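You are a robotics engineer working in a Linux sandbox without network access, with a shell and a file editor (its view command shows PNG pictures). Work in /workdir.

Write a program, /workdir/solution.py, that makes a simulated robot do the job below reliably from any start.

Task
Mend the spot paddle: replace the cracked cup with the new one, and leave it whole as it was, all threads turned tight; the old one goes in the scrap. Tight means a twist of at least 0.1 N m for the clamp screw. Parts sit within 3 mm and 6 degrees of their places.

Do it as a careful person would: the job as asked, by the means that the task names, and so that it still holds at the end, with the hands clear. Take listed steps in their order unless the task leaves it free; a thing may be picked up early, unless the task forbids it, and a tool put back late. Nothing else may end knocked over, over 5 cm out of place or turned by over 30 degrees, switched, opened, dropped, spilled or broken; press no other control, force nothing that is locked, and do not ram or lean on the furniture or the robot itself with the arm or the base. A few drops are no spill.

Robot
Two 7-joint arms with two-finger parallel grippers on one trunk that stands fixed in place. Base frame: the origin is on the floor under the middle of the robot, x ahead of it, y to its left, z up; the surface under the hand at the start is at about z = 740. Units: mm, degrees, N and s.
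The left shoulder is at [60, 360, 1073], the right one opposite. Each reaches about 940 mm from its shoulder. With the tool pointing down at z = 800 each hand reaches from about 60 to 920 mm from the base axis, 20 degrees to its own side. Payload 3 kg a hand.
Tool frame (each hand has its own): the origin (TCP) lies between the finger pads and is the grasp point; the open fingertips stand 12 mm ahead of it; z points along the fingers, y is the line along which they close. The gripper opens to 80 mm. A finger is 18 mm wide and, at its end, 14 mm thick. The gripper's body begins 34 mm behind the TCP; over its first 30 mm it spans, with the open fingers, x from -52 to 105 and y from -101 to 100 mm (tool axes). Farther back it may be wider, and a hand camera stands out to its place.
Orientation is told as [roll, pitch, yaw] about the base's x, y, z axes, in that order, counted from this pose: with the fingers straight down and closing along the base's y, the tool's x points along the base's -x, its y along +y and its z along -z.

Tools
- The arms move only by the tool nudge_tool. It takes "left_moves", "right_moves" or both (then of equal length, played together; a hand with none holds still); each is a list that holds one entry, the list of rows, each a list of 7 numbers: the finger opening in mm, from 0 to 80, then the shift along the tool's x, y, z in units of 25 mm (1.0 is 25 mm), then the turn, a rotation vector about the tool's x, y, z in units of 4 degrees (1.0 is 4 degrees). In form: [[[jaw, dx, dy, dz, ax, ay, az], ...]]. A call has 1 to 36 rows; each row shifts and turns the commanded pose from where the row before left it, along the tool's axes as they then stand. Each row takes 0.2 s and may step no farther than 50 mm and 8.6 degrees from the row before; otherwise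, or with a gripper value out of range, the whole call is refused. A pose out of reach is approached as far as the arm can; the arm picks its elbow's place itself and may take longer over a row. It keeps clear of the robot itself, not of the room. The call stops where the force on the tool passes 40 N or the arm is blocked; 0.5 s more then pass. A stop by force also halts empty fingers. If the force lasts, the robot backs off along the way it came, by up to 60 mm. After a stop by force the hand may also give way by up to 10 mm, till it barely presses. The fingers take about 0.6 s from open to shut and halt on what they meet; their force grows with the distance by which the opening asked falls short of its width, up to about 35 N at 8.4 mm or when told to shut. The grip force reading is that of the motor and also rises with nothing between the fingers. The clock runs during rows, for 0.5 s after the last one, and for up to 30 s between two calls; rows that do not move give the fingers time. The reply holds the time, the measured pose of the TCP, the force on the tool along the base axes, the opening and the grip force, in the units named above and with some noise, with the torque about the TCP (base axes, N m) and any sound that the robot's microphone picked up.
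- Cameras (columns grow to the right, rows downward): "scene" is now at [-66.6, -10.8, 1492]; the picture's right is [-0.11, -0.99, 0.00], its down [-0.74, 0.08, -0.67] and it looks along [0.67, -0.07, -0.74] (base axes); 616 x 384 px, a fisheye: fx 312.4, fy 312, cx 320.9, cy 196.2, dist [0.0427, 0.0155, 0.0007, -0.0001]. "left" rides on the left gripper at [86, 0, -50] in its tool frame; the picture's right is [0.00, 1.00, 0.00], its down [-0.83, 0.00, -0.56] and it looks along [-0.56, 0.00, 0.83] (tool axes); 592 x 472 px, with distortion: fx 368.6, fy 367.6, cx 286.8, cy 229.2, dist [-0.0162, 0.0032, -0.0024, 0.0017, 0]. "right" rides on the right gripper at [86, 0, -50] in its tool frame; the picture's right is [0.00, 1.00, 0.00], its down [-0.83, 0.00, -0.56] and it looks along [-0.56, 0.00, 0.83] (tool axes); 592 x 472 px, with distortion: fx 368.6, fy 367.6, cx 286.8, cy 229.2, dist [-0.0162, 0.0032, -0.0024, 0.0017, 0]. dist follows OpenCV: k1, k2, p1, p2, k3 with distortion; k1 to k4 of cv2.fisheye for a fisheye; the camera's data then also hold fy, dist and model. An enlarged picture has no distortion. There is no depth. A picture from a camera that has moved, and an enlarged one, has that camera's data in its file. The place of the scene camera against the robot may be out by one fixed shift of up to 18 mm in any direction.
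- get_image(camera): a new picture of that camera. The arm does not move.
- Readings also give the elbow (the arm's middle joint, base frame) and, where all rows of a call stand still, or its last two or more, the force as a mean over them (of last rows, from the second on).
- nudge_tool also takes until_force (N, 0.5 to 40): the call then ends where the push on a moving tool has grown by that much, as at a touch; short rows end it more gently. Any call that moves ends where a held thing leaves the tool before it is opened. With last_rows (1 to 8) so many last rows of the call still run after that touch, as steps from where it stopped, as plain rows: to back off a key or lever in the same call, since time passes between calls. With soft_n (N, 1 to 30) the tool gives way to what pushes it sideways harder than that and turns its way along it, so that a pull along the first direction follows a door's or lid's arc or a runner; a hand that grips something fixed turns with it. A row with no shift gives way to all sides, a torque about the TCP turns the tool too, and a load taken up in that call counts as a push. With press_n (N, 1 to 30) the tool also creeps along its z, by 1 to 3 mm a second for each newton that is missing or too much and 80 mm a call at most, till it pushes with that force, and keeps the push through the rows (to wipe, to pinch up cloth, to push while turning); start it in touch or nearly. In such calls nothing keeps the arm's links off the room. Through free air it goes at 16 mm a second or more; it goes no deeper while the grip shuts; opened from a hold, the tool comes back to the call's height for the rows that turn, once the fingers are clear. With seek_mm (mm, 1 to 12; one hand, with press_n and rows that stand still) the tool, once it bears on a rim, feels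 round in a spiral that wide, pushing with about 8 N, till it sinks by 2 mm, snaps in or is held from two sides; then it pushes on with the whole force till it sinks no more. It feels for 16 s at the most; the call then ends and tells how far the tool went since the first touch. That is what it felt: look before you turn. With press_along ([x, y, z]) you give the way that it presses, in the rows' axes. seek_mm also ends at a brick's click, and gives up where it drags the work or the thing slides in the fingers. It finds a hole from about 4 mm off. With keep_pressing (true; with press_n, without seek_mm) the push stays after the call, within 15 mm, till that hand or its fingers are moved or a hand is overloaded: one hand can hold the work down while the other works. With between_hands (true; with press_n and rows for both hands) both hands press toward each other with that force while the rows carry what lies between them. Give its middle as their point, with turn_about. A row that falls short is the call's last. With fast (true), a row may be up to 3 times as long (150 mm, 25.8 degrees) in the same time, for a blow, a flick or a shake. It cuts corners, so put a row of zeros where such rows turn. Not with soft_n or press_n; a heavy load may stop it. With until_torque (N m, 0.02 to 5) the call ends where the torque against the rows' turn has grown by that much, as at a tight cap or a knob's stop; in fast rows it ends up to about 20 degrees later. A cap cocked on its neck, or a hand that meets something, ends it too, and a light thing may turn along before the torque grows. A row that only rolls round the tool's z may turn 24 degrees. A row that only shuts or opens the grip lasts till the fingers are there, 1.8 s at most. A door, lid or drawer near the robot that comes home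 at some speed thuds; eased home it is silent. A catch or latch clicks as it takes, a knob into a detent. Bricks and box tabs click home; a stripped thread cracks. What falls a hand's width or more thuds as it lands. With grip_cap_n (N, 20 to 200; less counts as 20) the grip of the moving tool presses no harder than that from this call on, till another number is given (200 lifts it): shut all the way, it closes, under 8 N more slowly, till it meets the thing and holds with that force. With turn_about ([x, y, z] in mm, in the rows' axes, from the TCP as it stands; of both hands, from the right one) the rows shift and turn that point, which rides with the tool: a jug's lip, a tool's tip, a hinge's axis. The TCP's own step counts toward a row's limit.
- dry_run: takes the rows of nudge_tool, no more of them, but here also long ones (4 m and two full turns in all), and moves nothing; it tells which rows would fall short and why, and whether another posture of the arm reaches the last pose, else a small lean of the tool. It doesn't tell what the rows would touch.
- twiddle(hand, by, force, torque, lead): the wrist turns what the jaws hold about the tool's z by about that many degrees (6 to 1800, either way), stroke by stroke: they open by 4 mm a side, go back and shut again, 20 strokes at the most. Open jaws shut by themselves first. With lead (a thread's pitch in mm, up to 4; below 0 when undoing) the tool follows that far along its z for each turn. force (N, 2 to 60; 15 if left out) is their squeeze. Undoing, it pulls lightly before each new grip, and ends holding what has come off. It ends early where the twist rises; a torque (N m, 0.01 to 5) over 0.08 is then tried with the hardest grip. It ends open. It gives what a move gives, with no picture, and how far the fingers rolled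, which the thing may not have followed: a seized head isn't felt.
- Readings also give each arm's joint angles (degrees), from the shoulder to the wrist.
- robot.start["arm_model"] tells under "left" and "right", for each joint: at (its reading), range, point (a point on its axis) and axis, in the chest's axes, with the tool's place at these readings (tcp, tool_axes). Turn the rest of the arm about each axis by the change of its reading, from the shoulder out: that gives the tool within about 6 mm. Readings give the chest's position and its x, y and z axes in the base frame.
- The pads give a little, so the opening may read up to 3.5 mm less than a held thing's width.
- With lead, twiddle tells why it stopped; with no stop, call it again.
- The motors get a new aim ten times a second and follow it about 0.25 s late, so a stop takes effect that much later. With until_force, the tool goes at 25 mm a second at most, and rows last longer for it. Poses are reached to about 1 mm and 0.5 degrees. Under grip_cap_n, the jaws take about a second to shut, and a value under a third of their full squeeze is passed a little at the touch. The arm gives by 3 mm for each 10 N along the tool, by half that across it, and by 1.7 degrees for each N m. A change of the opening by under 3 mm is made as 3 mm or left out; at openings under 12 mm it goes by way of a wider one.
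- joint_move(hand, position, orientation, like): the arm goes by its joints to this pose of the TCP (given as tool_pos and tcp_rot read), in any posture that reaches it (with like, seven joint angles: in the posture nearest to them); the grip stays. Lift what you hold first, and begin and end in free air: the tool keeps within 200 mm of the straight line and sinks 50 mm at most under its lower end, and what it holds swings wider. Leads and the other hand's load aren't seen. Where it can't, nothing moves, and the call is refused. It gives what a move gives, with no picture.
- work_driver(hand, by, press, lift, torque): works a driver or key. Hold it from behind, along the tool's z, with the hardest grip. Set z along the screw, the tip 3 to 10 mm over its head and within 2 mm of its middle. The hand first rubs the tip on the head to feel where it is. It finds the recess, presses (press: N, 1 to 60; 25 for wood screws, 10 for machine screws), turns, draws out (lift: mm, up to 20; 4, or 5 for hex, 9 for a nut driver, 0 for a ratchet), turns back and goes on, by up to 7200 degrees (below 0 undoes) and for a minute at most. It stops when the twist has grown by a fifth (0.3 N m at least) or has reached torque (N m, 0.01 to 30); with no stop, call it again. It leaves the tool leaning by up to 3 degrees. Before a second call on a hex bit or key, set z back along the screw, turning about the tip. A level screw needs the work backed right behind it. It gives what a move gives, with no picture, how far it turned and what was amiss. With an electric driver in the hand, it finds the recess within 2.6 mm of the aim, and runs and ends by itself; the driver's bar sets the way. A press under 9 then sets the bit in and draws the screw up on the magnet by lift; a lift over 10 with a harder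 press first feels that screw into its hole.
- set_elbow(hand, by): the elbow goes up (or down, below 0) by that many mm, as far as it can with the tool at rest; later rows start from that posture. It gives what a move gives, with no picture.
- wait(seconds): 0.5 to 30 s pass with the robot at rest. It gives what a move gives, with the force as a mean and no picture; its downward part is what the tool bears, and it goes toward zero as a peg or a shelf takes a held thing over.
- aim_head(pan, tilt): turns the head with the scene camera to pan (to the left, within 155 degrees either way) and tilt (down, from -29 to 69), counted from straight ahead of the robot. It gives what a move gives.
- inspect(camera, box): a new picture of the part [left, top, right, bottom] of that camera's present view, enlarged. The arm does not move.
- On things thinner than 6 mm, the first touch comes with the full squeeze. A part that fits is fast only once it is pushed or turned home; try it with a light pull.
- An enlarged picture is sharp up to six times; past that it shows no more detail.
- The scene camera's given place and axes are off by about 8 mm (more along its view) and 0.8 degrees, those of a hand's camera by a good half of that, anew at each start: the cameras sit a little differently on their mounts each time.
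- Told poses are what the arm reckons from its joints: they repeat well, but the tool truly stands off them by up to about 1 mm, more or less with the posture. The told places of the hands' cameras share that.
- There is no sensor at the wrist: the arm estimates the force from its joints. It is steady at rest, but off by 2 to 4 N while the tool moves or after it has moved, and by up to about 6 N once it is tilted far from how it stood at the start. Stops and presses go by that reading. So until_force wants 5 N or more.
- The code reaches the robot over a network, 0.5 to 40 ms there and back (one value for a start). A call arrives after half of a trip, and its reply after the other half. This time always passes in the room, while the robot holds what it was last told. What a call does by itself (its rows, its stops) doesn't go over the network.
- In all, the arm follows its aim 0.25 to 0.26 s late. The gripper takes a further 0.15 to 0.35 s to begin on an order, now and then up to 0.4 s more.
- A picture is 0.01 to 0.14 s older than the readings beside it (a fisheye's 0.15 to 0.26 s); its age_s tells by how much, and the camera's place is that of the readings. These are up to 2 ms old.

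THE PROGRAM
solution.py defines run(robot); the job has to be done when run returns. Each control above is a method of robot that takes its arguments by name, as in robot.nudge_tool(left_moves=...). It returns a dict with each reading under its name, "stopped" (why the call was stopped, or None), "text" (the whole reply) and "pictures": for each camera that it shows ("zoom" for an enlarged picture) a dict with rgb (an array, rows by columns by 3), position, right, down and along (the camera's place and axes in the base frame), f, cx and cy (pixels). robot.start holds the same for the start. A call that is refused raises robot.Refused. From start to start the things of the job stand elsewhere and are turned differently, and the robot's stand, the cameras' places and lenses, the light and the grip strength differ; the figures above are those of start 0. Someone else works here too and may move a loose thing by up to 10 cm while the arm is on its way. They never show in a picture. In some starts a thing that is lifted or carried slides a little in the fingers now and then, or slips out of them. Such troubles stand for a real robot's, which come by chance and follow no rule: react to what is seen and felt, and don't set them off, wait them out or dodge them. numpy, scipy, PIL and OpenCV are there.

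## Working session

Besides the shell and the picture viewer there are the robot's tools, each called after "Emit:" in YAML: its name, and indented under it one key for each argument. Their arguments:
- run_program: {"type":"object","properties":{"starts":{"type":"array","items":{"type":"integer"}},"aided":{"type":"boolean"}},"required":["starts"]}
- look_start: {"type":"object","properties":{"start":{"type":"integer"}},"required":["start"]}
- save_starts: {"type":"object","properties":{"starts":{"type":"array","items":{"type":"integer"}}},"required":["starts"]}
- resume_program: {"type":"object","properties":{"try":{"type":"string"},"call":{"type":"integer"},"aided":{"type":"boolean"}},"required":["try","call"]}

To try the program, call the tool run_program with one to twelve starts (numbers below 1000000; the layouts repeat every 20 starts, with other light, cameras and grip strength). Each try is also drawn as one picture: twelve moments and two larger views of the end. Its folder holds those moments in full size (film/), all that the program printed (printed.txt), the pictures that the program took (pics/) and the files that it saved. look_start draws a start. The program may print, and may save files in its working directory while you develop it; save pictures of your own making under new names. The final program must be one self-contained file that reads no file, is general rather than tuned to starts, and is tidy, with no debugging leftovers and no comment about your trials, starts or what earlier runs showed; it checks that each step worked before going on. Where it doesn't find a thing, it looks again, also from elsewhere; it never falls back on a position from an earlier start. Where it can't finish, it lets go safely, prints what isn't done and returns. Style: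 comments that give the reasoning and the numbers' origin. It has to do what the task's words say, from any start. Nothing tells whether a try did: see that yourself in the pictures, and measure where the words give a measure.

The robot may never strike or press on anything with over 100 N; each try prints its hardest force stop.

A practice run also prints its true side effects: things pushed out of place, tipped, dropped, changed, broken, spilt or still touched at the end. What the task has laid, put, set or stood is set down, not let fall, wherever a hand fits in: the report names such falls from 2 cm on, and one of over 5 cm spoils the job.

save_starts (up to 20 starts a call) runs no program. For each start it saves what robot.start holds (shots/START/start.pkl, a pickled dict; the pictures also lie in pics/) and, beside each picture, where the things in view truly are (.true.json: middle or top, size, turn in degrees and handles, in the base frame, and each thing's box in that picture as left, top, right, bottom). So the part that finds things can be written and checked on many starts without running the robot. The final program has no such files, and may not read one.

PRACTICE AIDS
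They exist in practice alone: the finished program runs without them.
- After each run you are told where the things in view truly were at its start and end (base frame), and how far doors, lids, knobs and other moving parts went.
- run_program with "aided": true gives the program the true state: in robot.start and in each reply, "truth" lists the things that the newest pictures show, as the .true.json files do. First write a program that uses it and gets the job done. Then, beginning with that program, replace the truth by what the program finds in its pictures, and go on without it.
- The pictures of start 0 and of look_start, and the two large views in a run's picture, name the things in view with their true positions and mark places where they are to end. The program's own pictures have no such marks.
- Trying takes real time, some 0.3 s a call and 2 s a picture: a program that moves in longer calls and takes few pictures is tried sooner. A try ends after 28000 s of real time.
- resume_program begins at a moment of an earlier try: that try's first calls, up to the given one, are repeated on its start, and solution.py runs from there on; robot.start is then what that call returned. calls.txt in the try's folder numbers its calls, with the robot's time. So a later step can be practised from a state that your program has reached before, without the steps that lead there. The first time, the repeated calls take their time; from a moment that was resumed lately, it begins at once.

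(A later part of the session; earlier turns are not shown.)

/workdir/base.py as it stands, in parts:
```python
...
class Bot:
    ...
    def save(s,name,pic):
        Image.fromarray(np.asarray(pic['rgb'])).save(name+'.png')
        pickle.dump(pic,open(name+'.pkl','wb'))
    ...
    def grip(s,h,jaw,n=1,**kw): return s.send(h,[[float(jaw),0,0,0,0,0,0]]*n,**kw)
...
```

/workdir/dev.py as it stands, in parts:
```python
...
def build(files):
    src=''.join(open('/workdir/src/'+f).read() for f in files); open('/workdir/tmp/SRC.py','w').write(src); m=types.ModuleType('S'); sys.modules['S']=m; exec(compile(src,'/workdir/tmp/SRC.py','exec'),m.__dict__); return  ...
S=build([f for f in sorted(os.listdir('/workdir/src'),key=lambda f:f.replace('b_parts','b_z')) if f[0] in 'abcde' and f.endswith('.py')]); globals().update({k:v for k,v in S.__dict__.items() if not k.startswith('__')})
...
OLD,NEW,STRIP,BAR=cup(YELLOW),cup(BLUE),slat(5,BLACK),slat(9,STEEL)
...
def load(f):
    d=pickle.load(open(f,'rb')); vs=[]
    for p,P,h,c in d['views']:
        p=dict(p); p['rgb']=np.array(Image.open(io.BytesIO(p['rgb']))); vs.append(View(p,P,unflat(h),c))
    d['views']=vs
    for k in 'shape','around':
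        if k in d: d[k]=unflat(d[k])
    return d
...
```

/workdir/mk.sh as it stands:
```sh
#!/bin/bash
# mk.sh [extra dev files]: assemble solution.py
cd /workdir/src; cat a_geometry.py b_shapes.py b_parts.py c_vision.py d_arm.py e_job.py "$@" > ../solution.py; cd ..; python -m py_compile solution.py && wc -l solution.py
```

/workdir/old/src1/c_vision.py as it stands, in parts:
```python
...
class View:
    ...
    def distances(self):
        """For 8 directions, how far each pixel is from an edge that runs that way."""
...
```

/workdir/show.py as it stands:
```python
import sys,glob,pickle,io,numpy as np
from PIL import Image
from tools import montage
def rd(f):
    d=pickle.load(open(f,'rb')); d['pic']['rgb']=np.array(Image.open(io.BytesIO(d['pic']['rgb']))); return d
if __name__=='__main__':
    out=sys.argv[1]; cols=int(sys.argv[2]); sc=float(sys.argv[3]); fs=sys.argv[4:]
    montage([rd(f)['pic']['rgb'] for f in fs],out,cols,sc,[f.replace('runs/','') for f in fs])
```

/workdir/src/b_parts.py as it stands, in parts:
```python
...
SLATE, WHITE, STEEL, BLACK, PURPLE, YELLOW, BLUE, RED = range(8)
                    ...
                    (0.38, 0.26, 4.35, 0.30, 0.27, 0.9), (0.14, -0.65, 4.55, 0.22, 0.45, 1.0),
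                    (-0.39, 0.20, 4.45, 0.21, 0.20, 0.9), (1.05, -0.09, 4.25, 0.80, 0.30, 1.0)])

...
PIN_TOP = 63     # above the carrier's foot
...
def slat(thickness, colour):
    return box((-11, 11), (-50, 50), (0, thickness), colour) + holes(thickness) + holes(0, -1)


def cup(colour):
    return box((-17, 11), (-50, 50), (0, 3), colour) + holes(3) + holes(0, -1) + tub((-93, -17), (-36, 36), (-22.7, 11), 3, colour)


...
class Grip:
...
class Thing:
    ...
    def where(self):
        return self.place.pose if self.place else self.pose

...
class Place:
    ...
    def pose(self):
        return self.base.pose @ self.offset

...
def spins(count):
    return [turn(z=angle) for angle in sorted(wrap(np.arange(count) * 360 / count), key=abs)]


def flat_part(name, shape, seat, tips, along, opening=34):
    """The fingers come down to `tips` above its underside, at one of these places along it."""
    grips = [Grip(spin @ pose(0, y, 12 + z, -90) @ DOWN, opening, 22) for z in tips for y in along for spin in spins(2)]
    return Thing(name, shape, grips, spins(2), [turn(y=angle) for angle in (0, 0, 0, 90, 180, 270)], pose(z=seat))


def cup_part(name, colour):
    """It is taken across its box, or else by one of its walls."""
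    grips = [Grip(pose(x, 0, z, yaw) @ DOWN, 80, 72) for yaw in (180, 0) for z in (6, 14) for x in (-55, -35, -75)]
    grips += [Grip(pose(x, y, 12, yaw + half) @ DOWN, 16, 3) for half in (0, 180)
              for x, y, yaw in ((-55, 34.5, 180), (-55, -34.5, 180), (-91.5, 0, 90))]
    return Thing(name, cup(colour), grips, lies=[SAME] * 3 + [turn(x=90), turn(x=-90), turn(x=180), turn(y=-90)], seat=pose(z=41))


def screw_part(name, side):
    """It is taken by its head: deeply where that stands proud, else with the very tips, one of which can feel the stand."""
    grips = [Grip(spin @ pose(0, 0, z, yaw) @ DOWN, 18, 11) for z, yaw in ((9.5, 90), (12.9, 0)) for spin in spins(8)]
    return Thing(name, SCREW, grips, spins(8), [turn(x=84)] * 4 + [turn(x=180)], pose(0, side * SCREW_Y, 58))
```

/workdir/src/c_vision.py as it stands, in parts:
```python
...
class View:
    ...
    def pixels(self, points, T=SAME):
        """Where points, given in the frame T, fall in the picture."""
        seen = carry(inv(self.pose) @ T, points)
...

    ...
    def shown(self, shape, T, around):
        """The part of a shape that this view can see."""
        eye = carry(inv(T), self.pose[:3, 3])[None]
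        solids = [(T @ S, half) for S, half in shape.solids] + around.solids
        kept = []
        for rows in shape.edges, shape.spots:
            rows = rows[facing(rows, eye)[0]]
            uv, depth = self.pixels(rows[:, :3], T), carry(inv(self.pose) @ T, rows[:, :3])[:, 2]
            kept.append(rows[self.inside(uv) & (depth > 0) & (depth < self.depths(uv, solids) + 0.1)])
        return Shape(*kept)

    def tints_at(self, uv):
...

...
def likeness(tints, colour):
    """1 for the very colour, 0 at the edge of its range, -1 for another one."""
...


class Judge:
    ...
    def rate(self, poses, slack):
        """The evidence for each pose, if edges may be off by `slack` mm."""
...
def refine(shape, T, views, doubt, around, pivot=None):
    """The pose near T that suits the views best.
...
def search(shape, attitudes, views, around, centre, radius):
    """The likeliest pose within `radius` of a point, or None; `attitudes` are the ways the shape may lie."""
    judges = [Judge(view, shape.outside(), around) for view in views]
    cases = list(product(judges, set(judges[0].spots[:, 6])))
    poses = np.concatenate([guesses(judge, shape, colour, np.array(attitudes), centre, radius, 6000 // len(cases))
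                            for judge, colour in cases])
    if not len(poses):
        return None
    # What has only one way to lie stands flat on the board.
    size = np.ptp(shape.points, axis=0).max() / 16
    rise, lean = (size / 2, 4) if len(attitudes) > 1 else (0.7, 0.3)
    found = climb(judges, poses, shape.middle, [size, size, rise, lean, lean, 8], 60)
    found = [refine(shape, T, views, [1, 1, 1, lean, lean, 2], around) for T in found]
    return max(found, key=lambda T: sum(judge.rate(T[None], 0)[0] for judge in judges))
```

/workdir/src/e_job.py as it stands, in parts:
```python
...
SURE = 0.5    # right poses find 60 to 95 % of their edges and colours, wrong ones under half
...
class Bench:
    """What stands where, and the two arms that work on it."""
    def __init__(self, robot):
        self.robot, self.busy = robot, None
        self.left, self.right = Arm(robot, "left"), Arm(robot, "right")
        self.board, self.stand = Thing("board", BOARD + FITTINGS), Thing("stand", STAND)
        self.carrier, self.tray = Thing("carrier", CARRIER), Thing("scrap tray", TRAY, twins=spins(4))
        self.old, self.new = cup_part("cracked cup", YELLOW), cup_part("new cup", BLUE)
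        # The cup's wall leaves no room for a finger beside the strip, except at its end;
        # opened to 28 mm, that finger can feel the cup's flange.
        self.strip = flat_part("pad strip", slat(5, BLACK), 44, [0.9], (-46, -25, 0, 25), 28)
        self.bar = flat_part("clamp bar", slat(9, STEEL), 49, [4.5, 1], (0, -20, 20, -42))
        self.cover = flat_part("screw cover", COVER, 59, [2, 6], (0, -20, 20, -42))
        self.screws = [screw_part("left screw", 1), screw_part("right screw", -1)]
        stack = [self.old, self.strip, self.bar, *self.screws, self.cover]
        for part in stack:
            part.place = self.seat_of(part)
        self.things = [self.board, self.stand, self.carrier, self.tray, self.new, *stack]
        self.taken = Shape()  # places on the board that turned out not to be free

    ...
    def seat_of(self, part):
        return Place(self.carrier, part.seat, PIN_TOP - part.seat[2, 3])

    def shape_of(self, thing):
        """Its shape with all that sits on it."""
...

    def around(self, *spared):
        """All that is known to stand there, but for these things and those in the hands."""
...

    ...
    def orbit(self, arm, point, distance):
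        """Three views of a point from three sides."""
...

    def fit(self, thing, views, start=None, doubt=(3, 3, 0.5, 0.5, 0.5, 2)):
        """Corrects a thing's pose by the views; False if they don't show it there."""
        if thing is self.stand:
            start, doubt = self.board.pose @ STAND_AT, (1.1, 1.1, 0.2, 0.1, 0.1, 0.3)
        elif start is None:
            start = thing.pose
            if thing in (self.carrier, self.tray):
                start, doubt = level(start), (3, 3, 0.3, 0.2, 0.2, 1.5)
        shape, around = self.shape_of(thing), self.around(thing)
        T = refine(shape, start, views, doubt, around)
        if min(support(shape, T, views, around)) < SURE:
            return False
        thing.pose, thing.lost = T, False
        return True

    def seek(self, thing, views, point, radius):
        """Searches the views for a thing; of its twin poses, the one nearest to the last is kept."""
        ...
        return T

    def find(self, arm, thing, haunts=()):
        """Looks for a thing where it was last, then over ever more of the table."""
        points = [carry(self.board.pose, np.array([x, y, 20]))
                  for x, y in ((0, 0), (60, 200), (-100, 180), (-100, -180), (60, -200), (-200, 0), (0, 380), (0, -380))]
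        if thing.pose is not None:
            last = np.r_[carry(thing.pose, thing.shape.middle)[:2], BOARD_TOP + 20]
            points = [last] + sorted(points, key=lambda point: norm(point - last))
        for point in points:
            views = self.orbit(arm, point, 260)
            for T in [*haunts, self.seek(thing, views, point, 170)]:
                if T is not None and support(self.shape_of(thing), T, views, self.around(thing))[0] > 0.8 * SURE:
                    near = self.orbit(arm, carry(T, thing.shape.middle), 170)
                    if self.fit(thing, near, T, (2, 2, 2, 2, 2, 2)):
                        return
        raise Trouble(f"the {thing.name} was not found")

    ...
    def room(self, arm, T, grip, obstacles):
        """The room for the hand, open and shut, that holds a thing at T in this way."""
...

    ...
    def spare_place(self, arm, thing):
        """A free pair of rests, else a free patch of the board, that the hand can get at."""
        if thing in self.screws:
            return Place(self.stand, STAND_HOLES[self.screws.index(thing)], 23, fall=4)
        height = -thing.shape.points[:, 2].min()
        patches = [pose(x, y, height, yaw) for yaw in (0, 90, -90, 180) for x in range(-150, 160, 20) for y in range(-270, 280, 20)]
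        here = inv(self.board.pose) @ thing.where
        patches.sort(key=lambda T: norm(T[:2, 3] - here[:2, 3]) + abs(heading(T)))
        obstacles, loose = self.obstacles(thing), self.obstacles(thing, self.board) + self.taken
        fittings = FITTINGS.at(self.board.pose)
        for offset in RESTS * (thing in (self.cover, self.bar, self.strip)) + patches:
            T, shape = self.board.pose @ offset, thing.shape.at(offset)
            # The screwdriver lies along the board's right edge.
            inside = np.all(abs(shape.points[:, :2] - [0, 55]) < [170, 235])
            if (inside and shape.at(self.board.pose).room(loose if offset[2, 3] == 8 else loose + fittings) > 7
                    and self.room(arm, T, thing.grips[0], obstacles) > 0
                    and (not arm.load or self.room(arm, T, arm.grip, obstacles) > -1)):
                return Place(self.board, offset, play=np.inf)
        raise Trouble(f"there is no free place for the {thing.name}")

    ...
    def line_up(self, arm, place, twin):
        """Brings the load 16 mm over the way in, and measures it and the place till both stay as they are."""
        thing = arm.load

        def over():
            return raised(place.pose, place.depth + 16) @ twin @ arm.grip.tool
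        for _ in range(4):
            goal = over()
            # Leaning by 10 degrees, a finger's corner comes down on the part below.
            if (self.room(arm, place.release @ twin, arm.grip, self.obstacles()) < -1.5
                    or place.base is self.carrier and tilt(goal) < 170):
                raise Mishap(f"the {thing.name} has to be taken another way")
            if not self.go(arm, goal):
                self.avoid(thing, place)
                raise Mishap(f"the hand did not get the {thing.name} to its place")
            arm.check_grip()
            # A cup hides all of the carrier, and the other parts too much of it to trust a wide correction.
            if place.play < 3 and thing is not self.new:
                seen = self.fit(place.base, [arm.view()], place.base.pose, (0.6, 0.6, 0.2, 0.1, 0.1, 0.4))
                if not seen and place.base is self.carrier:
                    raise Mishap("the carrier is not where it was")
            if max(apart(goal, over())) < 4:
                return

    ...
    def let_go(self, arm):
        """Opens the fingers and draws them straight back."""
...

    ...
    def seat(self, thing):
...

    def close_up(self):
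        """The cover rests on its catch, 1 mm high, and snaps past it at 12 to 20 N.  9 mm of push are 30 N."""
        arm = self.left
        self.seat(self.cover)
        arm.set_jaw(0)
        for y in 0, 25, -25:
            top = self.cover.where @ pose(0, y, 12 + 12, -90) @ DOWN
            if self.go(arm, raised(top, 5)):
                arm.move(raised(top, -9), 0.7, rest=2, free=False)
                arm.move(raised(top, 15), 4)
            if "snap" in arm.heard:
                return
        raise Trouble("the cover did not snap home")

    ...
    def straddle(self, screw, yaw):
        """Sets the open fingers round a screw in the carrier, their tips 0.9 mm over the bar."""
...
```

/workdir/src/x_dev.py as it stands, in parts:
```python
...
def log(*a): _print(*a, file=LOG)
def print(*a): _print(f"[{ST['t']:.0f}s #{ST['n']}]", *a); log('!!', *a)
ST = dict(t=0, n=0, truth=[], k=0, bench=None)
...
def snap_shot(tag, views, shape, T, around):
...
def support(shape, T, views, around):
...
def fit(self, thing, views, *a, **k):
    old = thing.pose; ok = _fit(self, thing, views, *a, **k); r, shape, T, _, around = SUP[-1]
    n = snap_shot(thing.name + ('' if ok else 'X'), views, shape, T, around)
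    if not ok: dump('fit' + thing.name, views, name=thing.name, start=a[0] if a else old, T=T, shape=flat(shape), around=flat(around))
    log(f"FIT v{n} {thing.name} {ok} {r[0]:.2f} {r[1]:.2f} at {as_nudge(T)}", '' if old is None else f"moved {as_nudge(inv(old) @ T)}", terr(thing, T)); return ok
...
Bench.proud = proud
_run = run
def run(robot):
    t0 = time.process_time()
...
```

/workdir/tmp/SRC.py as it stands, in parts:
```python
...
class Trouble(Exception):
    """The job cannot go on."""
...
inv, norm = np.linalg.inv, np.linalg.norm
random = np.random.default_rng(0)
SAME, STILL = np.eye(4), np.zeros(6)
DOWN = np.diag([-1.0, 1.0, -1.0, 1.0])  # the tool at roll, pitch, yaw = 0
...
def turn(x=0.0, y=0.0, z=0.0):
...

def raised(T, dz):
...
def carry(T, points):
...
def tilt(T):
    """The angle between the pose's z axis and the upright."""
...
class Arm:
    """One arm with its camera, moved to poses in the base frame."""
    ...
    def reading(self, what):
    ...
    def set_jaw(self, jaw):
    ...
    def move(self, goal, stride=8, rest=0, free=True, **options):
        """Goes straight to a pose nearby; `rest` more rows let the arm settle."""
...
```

View /workdir/tmp/m.png

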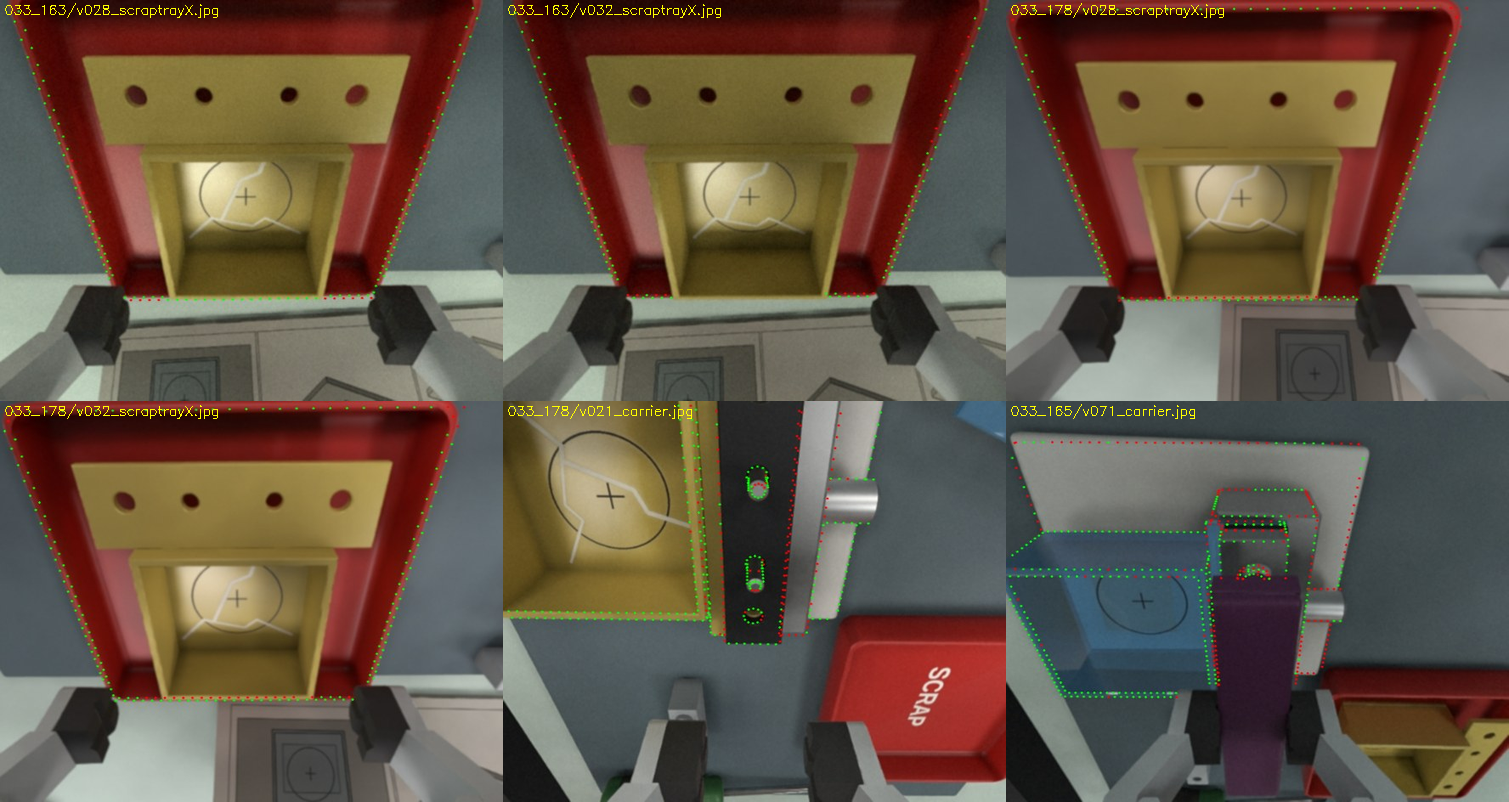

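```bash
cd /workdir && python - <<'E'
from dev import *
for f in glob.glob('runs/033_start1[67][38]/d0*fitscraptray.pkl'):
    d=load(f); v=d['views'][0]; s=v.shown(d['shape'],d['T'],d['around']).spots; t=v.tints_at(v.pixels(s[:,:3],d['T'])); print(len(t),np.percentile(t,[5,50,95],axis=0).T.round(2).tolist())
E
python - <<'E'
def edit(f):
    global s, F; F = '/workdir/src/'+f; s = open(F).read()
def done(): open(F, 'w').write(s)
def sub(a, b):
    global s
    assert s.count(a) == 1, (a, s.count(a)); s = s.replace(a, b)
def between(a, b, new):
    global s
    i = s.index(a); j = s.index(b, i); s = s[:i] + new + s[j:]

edit('b_parts.py')
sub("(1.05, -0.09, 4.25, 0.80, 0.30, 1.0)", "(1.35, -0.05, 4.00, 1.15, 0.45, 1.2)")
between("def flat_part(", "def cup_part(", '''def flat_part(name, shape, seat, tips, along, opening=34):
    """The fingers come down to `tips` above its underside, at one of these places along it.

    The leaning grips are for a part that has come to lie aslant.
    """
    grips = [Grip(spin @ pose(0, y, 12 + z, -90) @ DOWN @ turn(y=lean), opening, 22)
             for lean in (0, 20, -20) for z in tips for y in along for spin in spins(2)]
    return Thing(name, shape, grips, spins(2), [turn(x=angle) for angle in (0, 0, 15, 30, 45)] + [turn(y=90)], pose(z=seat))


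''')
between("def cup_part(", "def screw_part(", '''def cup_part(name, colour):
    """It is taken across its box, or else by one of its walls."""
    grips = [Grip(pose(x, 0, z, yaw) @ DOWN, 80, 72) for yaw in (180, 0) for z in (6, 14) for x in (-55, -35, -75)]
    grips += [Grip(pose(x, y, 12, yaw + half) @ DOWN, 16, 3) for half in (0, 180)
              for x, y, yaw in ((-55, 34.5, 180), (-55, -34.5, 180), (-91.5, 0, 90))]
    grips += [Grip(pose(-55, 0, 0) @ turn(y=lean) @ pose(yaw=yaw) @ DOWN, 80, 72) for lean in (20, -20, 45, -45) for yaw in (180, 0)]
    lies = [SAME] * 4 + [turn(**{axis: angle}) for axis in "xy" for angle in (25, -25, 90, -90)] + [turn(x=180)]
    return Thing(name, cup(colour), grips, lies=lies, seat=pose(z=41))


''')
done()

edit('c_vision.py')
sub("radius, 6000 // len(cases))", "radius, 12000 // len(cases))")
sub('''    found = [refine(shape, T, views, [1, 1, 1, lean, lean, 2], around) for T in found]
    return max(found, key=lambda T: sum(judge.rate(T[None], 0)[0] for judge in judges))''',
'''    found = [refine(shape, T, views, [1, 1, 1, lean, lean, 2], around) for T in found]
    # A pose that is sunk into something else has only borrowed its edges.
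    found = [T for T in found if np.mean(around.distances(carry(T, shape.points)) < -2.5) < 0.1]
    return max(found, key=lambda T: sum(judge.rate(T[None], 0)[0] for judge in judges), default=None)''')
done()

edit('e_job.py')
sub('''slat(5, BLACK), 44, [0.9], (-46''', '''slat(5, BLACK), 44, [-5, 0.9], (-46''')
sub('''slat(9, STEEL), 49, [4.5, 1], (0''', '''slat(9, STEEL), 49, [-2.5, 4.5, 1], (0''')
sub('''        return Place(self.carrier, part.seat, PIN_TOP - part.seat[2, 3])
''', '''        """Strip and bar slide the last 7 mm down the pins alone, which lets the fingers hold them that much deeper."""
        return Place(self.carrier, part.seat, PIN_TOP - part.seat[2, 3], fall=7 if part in (self.strip, self.bar) else 0.7)
''')
sub('''                    and self.room(arm, T, thing.grips[0], obstacles) > 0
                    and (not arm.load or self.room(arm, T, arm.grip, obstacles) > -1)):
''', '''                    and (not arm.load or self.room(arm, T, arm.grip, obstacles) > -1)
                    and any(self.room(arm, T, grip, obstacles) > 0.3 for grip in thing.grips)):
''')
sub('''def fit(self, thing, views, start=None, doubt=(3, 3, 0.5, 0.5, 0.5, 2)):
        """Corrects a thing's pose by the views; False if they don't show it there."""''',
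'''def fit(self, thing, views, start=None, doubt=(3, 3, 0.5, 0.5, 0.5, 2)):
        """Corrects a thing's pose by the views; False if they don't show it there."""''')
sub('''        if min(support(shape, T, views, around)) < SURE:
            return False
''', '''        edges, colours = support(shape, T, views, around)
        # A flat part finds its long edges also when it is far off along them.
        if edges < (0.75 if thing in (self.strip, self.bar, self.cover) else SURE) or colours < SURE:
            return False
''')
between("            views = self.orbit(arm, point, 260)", "        raise Trouble(f\"the {thing.name} was not found\")", '''            views, shape, around = self.orbit(arm, point, 260), self.shape_of(thing), self.around(thing)
            found = [refine(shape, T, views, [2] * 6, around) for T in haunts] + [self.seek(thing, views, point, 170)]
            shares = [0 if T is None else np.prod(support(shape, T, views, around)) for T in found]
            T = found[np.argmax(shares)]
            if max(shares) > 0.3 and self.fit(thing, self.orbit(arm, carry(T, shape.middle), 170), T, [2] * 6):
                return
''')
sub('''            # Leaning by 10 degrees, a finger's corner comes down on the part below.
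''', '''            # A hand that leans much sees too little of the carrier, and has little room there.
''')
sub('''9 mm of push are 30 N."""''', '''11 mm of push are about 30 N."""''')
sub("arm.move(raised(top, -9), 0.7", "arm.move(raised(top, -11), 0.7")
done()

edit('x_dev.py')
sub('''_run = run
''', '''STAGE = 0.45
RNG = np.random.default_rng(int(time.time() * 1000) % 2 ** 31)
_send = Arm.send
def send(self, steps, free=False, **o):
    if ST.get('armed') and self.load and free and len(steps) > 7:
        ST['armed'] = False; k = int(RNG.integers(1, len(steps) - 5)); log('STAGED drop at row', k, 'of', len(steps))
        steps = steps[:k] + [(min(80, self.grip.width + 16), v) for _, v in steps[k:k + 3]] + [(min(80, self.grip.width + 16), STILL)] * 3 + [(0, STILL)] * 5
    return _send(self, steps, free, **o)
Arm.send = send
_pick = Bench.pick
def pick(self, arm, thing, grip):
    ST['armed'] = False; _pick(self, arm, thing, grip); ST['armed'] = thing not in self.screws and ST.pop('fresh', False) and RNG.random() < STAGE
Bench.pick = pick
_bring = Bench.bring
def bring(self, *a): ST['fresh'] = True; return _bring(self, *a)
Bench.bring = bring
_do_up = Bench.do_up
def do_up(self, screw):
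    _do_up(self, screw); arm = self.right; self.straddle(screw, 130); out = []
    def yaw(): return min((t for t in ST['truth'] if t['name'] == 'clamp screw'), key=lambda t: norm(screw.where[:3, 3] - t['centre']))['yaw']
    y0 = yaw()
    for jaw, n in (18, 6), (0, 14), (18, 6):
        arm.set_jaw(jaw); tq = []
        for _ in range(n): arm.send([(jaw, np.array([0, 0, 0, 0, 0, 2.5]))]); tq.append(arm.reading('wrist_torque')[2])
        out.append(tq)
    log('TORQUE', y0, yaw(), 'net', round(np.mean(out[1][5:]) - np.mean(out[0][2:] + out[2][2:]), 3), out); self.let_go(arm)
Bench.do_up = do_up
_run = run
''')
sub('''    n = snap_shot(thing.name + ('' if ok else 'X'), views, shape, T, around)
    if not ok: dump''', '''    n = snap_shot(thing.name + ('' if ok else 'X'), views, shape, T, around)
    if not ok or len(views) > 1: dump''')
done()
E
./mk.sh x_dev.py; cat t10.py | head -40
```

```text
30 [[0.13, 0.67, 1.28], [-0.64, -0.26, -0.03], [2.89, 4.4, 4.7]]
30 [[0.13, 0.67, 1.23], [-0.63, -0.26, -0.03], [2.96, 4.46, 4.73]]
30 [[0.13, 0.69, 1.46], [-0.63, -0.27, -0.03], [3.33, 4.58, 4.88]]
29 [[0.41, 0.89, 1.33], [-0.71, -0.3, -0.03], [2.96, 3.94, 4.8]]
1424 solution.py
# offline: the planning parts, with true poses
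from dev import *
cal=pickle.load(open('tmp/cal.pkl','rb'))
class R: pass
for n in range(20):
    r=R(); r.start=pickle.load(open(f'shots/{n}/start.pkl','rb')); b=Bench(r)
    import json
    tr=[x for f in glob.glob(f'shots/{n}/**/*.true.json',recursive=True) for v in json.load(open(f)).values() if isinstance(v,list) for x in v]
    d=dict(truth=tr); C=truth(d,'paddle carrier')
    if C is None: C=truth(d,'screw cover')@pose(z=-59)
    b.carrier.pose=C; b.board.pose=C@pose(30); b.stand.pose=b.board.pose@STAND_AT; b.tray.pose=b.board.pose@pose(90,-140); b.new.pose=truth(d,'new cup')
    if b.new.pose is None: print(n,'no cup'); continue
    pass
    t0=time.time(); out=[n]
    def do(arm,th,pl):
        g=b.choose_grip(arm,th,pl); ob=b.obstacles(th); out.append(f"{th.name[:6]} g{th.grips.index(g)} {b.room(arm,th.where,g,ob):.1f}/{max(b.room(arm,pl.pose@t,g,ob) for t in th.twins):.1f}")
        th.loosen()
        th.pose=pl.pose; th.place=pl if pl.play<3 else None
    L,Q=b.left,b.right
    do(L,b.cover,b.spare_place(L,b.cover))
    for s in b.screws: s.place=b.mouth_of(s); do(Q,s,b.spare_place(Q,s))
    do(L,b.bar,b.spare_place(L,b.bar)); pl=b.spare_place(L,b.strip); out.append(str(as_nudge(pl.offset)[[0,1,5]])); do(L,b.strip,pl)
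    b.bring=do; b.scrap()
    for p in b.new,b.strip,b.bar: b.seat(p)
    for s in b.screws: do(Q,s,Place(b.carrier,raised(s.seat,4),19))
    b.seat(b.cover); print(*out,round(time.time()-t0,1))
```

```bash
cd /workdir && python - <<'E'
from dev import *
ims=[]
for f in sorted(glob.glob('runs/033_start1[67][38]/d0*fitscraptray.pkl'))[::2]:
    d=load(f); v=d['views'][0]; s=v.shown(d['shape'],d['T'],d['around']).spots; uv=v.pixels(s[:,:3],d['T']); ok=likeness(v.tints_at(uv),s[:,6])>0
    im=np.clip(v.rgb,0,255).astype('uint8').copy()
    for u,o in zip(uv,ok): cv2.circle(im,tuple(u.round().astype(int)),3,(0,255,0) if o else (0,0,255),-1)
    ims.append(im); print(ok.mean())
Image.fromarray(np.hstack(ims)).save('tmp/m.png')
E
timeout 500 python t10.py 2>&1 | cut -c1-330 | head -8
```

```text
0.5333333333333333
0.5
0 screw  g0 3.0/10.5 left s g0 1.5/-2.5 right  g0 1.5/-2.5 clamp  g8 1.5/11.5 [ -8. 190.   0.] pad st g8 0.5/7.5 cracke g0 20.0/13.3 new cu g0 17.5/20.0 pad st g0 3.5/-5.0 clamp  g0 6.0/-5.5 left s g8 0.9/4.9 right  g8 0.9/4.9 screw  g0 10.5/3.0 2.7
1 screw  g0 3.0/10.5 left s g0 1.5/-2.5 right  g0 1.5/-2.5 clamp  g8 1.5/11.5 [ -8. 190.   0.] pad st g8 0.5/7.5 cracke g0 20.0/13.3 new cu g3 2.3/27.1 pad st g0 3.5/-5.0 clamp  g0 6.0/-5.5 left s g8 0.9/4.9 right  g8 0.9/4.9 screw  g0 10.5/3.0 2.2
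2 screw  g0 3.0/10.5 left s g0 1.5/-2.5 right  g0 1.5/-2.5 clamp  g8 1.5/11.5 [ -8. 190.   0.] pad st g8 0.5/7.5 cracke g0 20.0/13.3 new cu g0 17.5/20.0 pad st g0 3.5/-5.0 clamp  g0 6.0/-5.5 left s g8 0.9/4.9 right  g8 0.9/4.9 screw  g0 10.5/3.0 2.7
3 screw  g0 3.0/10.5 left s g0 1.5/-2.5 right  g0 1.5/-2.5 clamp  g8 1.5/11.5 [ -8. 190.   0.] pad st g8 0.5/7.5 cracke g0 20.0/13.3 new cu g0 17.5/20.0 pad st g0 3.5/-5.0 clamp  g0 6.0/-5.5 left s g8 0.9/4.9 right  g8 0.9/4.9 screw  g0 10.5/3.0 2.2
4 screw  g0 3.0/10.5 left s g0 1.5/-2.5 right  g0 1.5/-2.5 clamp  g8 1.5/11.5 [ -8. 190.   0.] pad st g8 0.5/7.5 cracke g0 20.0/13.3 new cu g0 4.6/20.0 pad st g0 3.5/-5.0 clamp  g0 6.0/-5.5 left s g8 0.9/4.9 right  g8 0.9/4.9 screw  g0 10.5/3.0 2.1
5 screw  g0 3.0/10.5 left s g0 1.5/-2.5 right  g0 1.5/-2.5 clamp  g8 1.5/11.5 [ -8. 190.   0.] pad st g8 0.5/7.5 cracke g0 20.0/13.3 new cu g0 17.1/20.0 pad st g0 3.5/-5.0 clamp  g0 6.0/-5.5 left s g8 0.9/4.9 right  g8 0.9/4.9 screw  g0 10.5/3.0 2.1
6 screw  g0 3.0/10.5 left s g0 1.5/-2.5 right  g0 1.5/-2.5 clamp  g8 1.5/11.5 [ -8. 190.   0.] pad st g8 0.5/7.5 cracke g0 20.0/13.3 new cu g0 4.7/20.0 pad st g0 3.5/-5.0 clamp  g0 6.0/-5.5 left s g8 0.9/4.9 right  g8 0.9/4.9 screw  g0 10.5/3.0 2.2
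7 screw  g0 3.0/10.5 left s g0 1.5/-2.5 right  g0 1.5/-2.5 clamp  g8 1.5/11.5 [ -8. 190.   0.] pad st g8 0.5/7.5 cracke g0 20.0/13.3 new cu g0 12.2/20.0 pad st g0 3.5/-5.0 clamp  g0 6.0/-5.5 left s g8 0.9/4.9 right  g8 0.9/4.9 screw  g0 10.5/3.0 2.4
```

View /workdir/tmp/m.png

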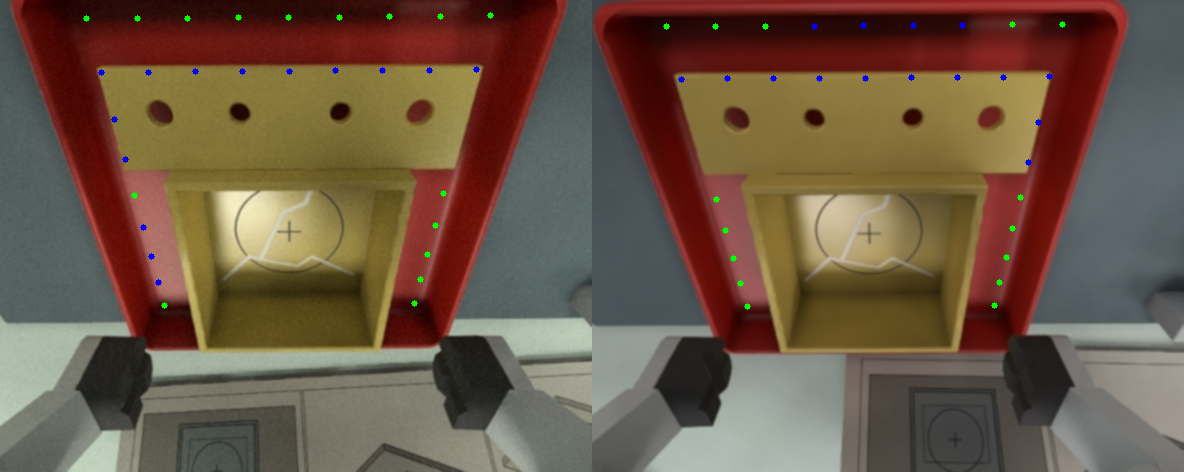

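```bash
cd /workdir && python - <<'E'
def sub(f, a, b):
    s = open('src/'+f).read(); assert s.count(a) == 1, (f, a, s.count(a)); open('src/'+f, 'w').write(s.replace(a, b))
sub('b_parts.py', "(1.35, -0.05, 4.00, 1.15, 0.45, 1.2)", "(1.05, -0.09, 4.10, 0.85, 0.30, 1.3)")
sub('c_vision.py', '''        solids = [(T @ S, half) for S, half in shape.solids] + around.solids
        kept = []
        for rows in shape.edges, shape.spots:
''', '''        kept = []
        for rows, margin in (shape.edges, 0), (shape.spots, 1.5):  # a colour is not read right beside another thing
            solids = [(T @ S, half) for S, half in shape.solids] + [(S, half + margin) for S, half in around.solids]
''')
E
python - <<'E'
import os; os.chdir('/workdir')
import sys; sys.path.insert(0,'.')
from dev import *
for f in sorted(glob.glob('runs/033_start1[67][38]/d0*fitscraptray.pkl')):
    d=load(f); print(support(d['shape'],d['T'],d['views'],d['around']))
for f in sorted(glob.glob('runs/033_start178/d0*seekclampbar.pkl')):
    d=load(f); th=flat_part('b',BAR,49,[1],(0,))
    for k in range(3):
        t0=time.time(); T=search(BAR,th.lies,d['views'],d['around'],d['point'],d['radius'])
        print(None if T is None else (carry(T,BAR.middle),round(tilt(T)),support(BAR,T,d['views'],d['around'])),round(time.time()-t0,1))
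E
./mk.sh x_dev.py
```

```text
(np.float64(0.8602941176470589), np.float64(0.8636363636363636))
(np.float64(0.8376068376068376), np.float64(0.5333333333333333))
(np.float64(0.8465909090909091), np.float64(0.7727272727272727))
(np.float64(0.8666666666666667), np.float64(0.8636363636363636))
(array([393.67, 119.34, 784.22]), 41, (np.float64(0.9481765834932822), np.float64(0.7692307692307693))) 1.9
(array([393.63, 119.41, 784.13]), 41, (np.float64(0.9385796545105566), np.float64(0.7692307692307693))) 1.9
(array([393.73, 119.44, 784.26]), 42, (np.float64(0.9564315352697096), np.float64(0.8264462809917356))) 1.9
(array([393.55, 119.5 , 784.24]), 42, (np.float64(0.911487758945386), np.float64(0.8027210884353742))) 1.9
(array([393.66, 119.63, 784.33]), 42, (np.float64(0.8945386064030132), np.float64(0.7959183673469388))) 1.8
(array([393.58, 119.42, 784.26]), 41, (np.float64(0.8926553672316384), np.float64(0.7959183673469388))) 1.8
1424 solution.py
```

```bash
cd /workdir && ls && wc -l src/*.py solution.py && cat mk.sh && cat src/x_dev.py
```

```text
__pycache__
ba.py
ba1.py
ba2.py
base.py
cal0.py
dev.py
dims.py
ev.py
ex.py
fit0.py
fs.py
geo.py
m1.py
m2.py
mk.sh
old
ov.py
pics
runs
shots
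show.py
solution.py
src
start0
t1.py
t10.py
t11.py
t12.py
t2.py
t3.py
t4.py
t5.py
t6.py
t7.py
t8.py
t9.py
tmp
tools.py
v.py
    88 src/a_geometry.py
   142 src/b_parts.py
   117 src/b_shapes.py
   267 src/c_vision.py
   171 src/d_arm.py
   525 src/e_job.py
   114 src/x_dev.py
  1424 solution.py
  2848 total
#!/bin/bash
# mk.sh [extra dev files]: assemble solution.py
cd /workdir/src; cat a_geometry.py b_shapes.py b_parts.py c_vision.py d_arm.py e_job.py "$@" > ../solution.py; cd ..; python -m py_compile solution.py && wc -l solution.py


# ---- development only: logging, and staged drops
import pickle, io, time, traceback
from PIL import Image
DROP = None
LOG = open('log.txt', 'w', buffering=1); _print = print
def log(*a): _print(*a, file=LOG)
def print(*a): _print(f"[{ST['t']:.0f}s #{ST['n']}]", *a); log('!!', *a)
ST = dict(t=0, n=0, truth=[], k=0, bench=None)
np.set_printoptions(suppress=True, precision=1, linewidth=200)
class Log:
    def __init__(s, robot): s.r = robot; s.start = robot.start; s.Refused = robot.Refused
    def __getattr__(s, name):
        def call(**kw):
            if DROP and name == 'nudge_tool': r = DROP(s.r, kw) or s.r.nudge_tool(**kw)
            else: r = getattr(s.r, name)(**kw)
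            ST['grip'] = max(ST.get('grip', 0), r.get('right_grasp_force', 0)); ST['n'] += 1; ST['t'] = r.get('time', ST['t']); ST['truth'] = r.get('truth', ST['truth'])
            if name not in ('get_image', 'inspect'):
                h = 'right' if 'right_moves' in kw or kw.get('hand') == 'right' else 'left'
                log(f"  {ST['n']} {r['time']} {h[0]} {r[h+'_tool_pos']} {r[h+'_tcp_rot']} F{r[h+'_wrist_force']} gap {r[h+'_finger_gap']} j7 {r[h+'_joint angles'][6]}",
                    (r['stopped'] or '').replace('the force on the tool', 'F').replace('stopped in ', '')[:70], r.get('heard', ''))
                if name == 'twiddle': log('TWIDDLE', r['stopped'], r.get('fingers rolled'), r.get('strokes'), [(t['centre'][1], t['yaw']) for t in ST['truth'] if t['name'] == 'clamp screw'])
            return r
        return call
def terr(thing, T):
    names = {'carrier': 'paddle carrier', 'scrap tray': 'red scrap tray', 'pad strip': 'rubber pad strip', 'left screw': 'clamp screw', 'right screw': 'clamp screw'}
    c = [t for t in ST['truth'] if t['name'] == names.get(thing.name, thing.name) and 'centre' in t]
    if not c: return ''
    m = carry(T, thing.shape.middle); t = min(c, key=lambda t: norm(m - t['centre']))
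    return f"ERR {m - t['centre']} yaw {(heading(T) - t['yaw']) % 180 - 90:.1f} tilt {tilt(T):.0f}/{t['tilt']}"
def overlay(view, shape, T, around):
    im = np.clip(view.rgb, 0, 255).astype('uint8').copy(); e = view.shown(shape, T, around).edges
    if len(e):
        uv = view.pixels(e[:, :3], T); f, ac, w = view.match(e, T, 2); ok = (norm(f - uv, axis=1) < 1.2) & (w > .1)
        for u, o in zip(uv, ok): cv2.circle(im, tuple(np.round(u * 16).astype(int)), 12, (0, 255, 0) if o else (255, 0, 0), -1, cv2.LINE_AA, 4)
    return im
def snap_shot(tag, views, shape, T, around):
    ST['k'] += 1; Image.fromarray(np.hstack([overlay(v, shape, T, around) for v in views])).save(f"v{ST['k']:03d}_{tag.replace(' ', '')}.jpg", quality=88); return ST['k']
def flat(s): return s.edges, s.spots, s.solids
def png(p):
    p = dict(p); b = io.BytesIO(); Image.fromarray(np.asarray(p['rgb'], np.uint8)).save(b, 'png', compress_level=1); p['rgb'] = b.getvalue(); return p
def dump(tag, views, **kw):
    pickle.dump(dict(views=[(png(v.raw), v.pose, flat(v.hiding), v.rawcast) for v in views], truth=ST['truth'], **kw), open(f"d{ST['k']:03d}_{tag.replace(' ', '')}.pkl", 'wb'))
_vi = View.__init__
def _v(self, picture, camera, hiding, cast): _vi(self, picture, camera, hiding, cast); self.raw = picture; self.rawcast = cast
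View.__init__ = _v
_support = support; SUP = []
def support(shape, T, views, around):
    r = _support(shape, T, views, around); SUP.append((r, shape, T, views, around)); del SUP[:-4]; return r
_fit = Bench.fit
def fit(self, thing, views, *a, **k):
    old = thing.pose; ok = _fit(self, thing, views, *a, **k); r, shape, T, _, around = SUP[-1]
    n = snap_shot(thing.name + ('' if ok else 'X'), views, shape, T, around)
    if not ok or len(views) > 1: dump('fit' + thing.name, views, name=thing.name, start=a[0] if a else old, T=T, shape=flat(shape), around=flat(around))
    log(f"FIT v{n} {thing.name} {ok} {r[0]:.2f} {r[1]:.2f} at {as_nudge(T)}", '' if old is None else f"moved {as_nudge(inv(old) @ T)}", terr(thing, T)); return ok
Bench.fit = fit
_seek = Bench.seek
def seek(self, thing, views, point, radius):
    t0 = time.process_time(); T = _seek(self, thing, views, point, radius); around = self.around(thing); shape = self.shape_of(thing)
    n = snap_shot('seek' + thing.name, views, shape, SAME if T is None else T, around)
    if len(views) > 1: dump('seek' + thing.name, views, name=thing.name, T=T, point=point, radius=radius, shape=flat(shape), around=flat(around))
    log(f"SEEK v{n} {thing.name}", None if T is None else (as_nudge(T), np.round(_support(shape, T, views, around), 2).tolist(), terr(thing, T)), round(time.process_time() - t0, 1)); return T
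Bench.seek = seek
_cg = Arm.check_grip
def check_grip(self):
    old = self.grip.tool; _cg(self); _, shape, _, views, _ = SUP[-1]; n = snap_shot('held' + self.load.name, views, shape, inv(self.grip.tool), Shape())
    if _support(shape, inv(self.grip.tool), views, Shape())[0] < 0.6: dump('held' + self.load.name, views, name=self.load.name, old=old, tool=self.pose)
    log(f"HELD v{n} {self.load.name}", round(float(_support(shape, inv(self.grip.tool), views, Shape())[0]), 2), as_nudge(inv(old) @ self.grip.tool), terr(self.load, self.pose @ inv(self.grip.tool)))
Arm.check_grip = check_grip
def traced(name):
    f = getattr(Bench, name)
    def g(self, *a, **k):
        ST['bench'] = self
        log(f"> {name}", *[x.name if hasattr(x, 'name') else f"{x.base.name} {as_nudge(x.offset)}" if isinstance(x, Place) else as_nudge(x.tool) if isinstance(x, Grip) else x for x in a if not isinstance(x, list)]); return f(self, *a, **k)
    setattr(Bench, name, g)
for _n in 'calibrate bring pick put find confirm spin straddle'.split(): traced(_n)
_proud = Bench.proud
def proud(self):
    h = _proud(self); log('PROUD', round(h, 1), 'grip', ST.get('grip')); return h
Bench.proud = proud
STAGE = 0.45
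RNG = np.random.default_rng(int(time.time() * 1000) % 2 ** 31)
_send = Arm.send
def send(self, steps, free=False, **o):
    if ST.get('armed') and self.load and free and len(steps) > 7:
        ST['armed'] = False; k = int(RNG.integers(1, len(steps) - 5)); log('STAGED drop at row', k, 'of', len(steps))
        steps = steps[:k] + [(min(80, self.grip.width + 16), v) for _, v in steps[k:k + 3]] + [(min(80, self.grip.width + 16), STILL)] * 3 + [(0, STILL)] * 5
    return _send(self, steps, free, **o)
Arm.send = send
_pick = Bench.pick
def pick(self, arm, thing, grip):
    ST['armed'] = False; _pick(self, arm, thing, grip); ST['armed'] = thing not in self.screws and ST.pop('fresh', False) and RNG.random() < STAGE
Bench.pick = pick
_bring = Bench.bring
def bring(self, *a): ST['fresh'] = True; return _bring(self, *a)
Bench.bring = bring
_do_up = Bench.do_up
def do_up(self, screw):
    _do_up(self, screw); arm = self.right; self.straddle(screw, 130); out = []
    def yaw(): return min((t for t in ST['truth'] if t['name'] == 'clamp screw'), key=lambda t: norm(screw.where[:3, 3] - t['centre']))['yaw']
    y0 = yaw()
    for jaw, n in (18, 6), (0, 14), (18, 6):
        arm.set_jaw(jaw); tq = []
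        for _ in range(n): arm.send([(jaw, np.array([0, 0, 0, 0, 0, 2.5]))]); tq.append(arm.reading('wrist_torque')[2])
        out.append(tq)
    log('TORQUE', y0, yaw(), 'net', round(np.mean(out[1][5:]) - np.mean(out[0][2:] + out[2][2:]), 3), out); self.let_go(arm)
Bench.do_up = do_up
_run = run
def run(robot):
    t0 = time.process_time()
    try: _run(Log(robot))
    except Exception: _print(traceback.format_exc()[-900:])
    _print('cpu', round(time.process_time() - t0))
```

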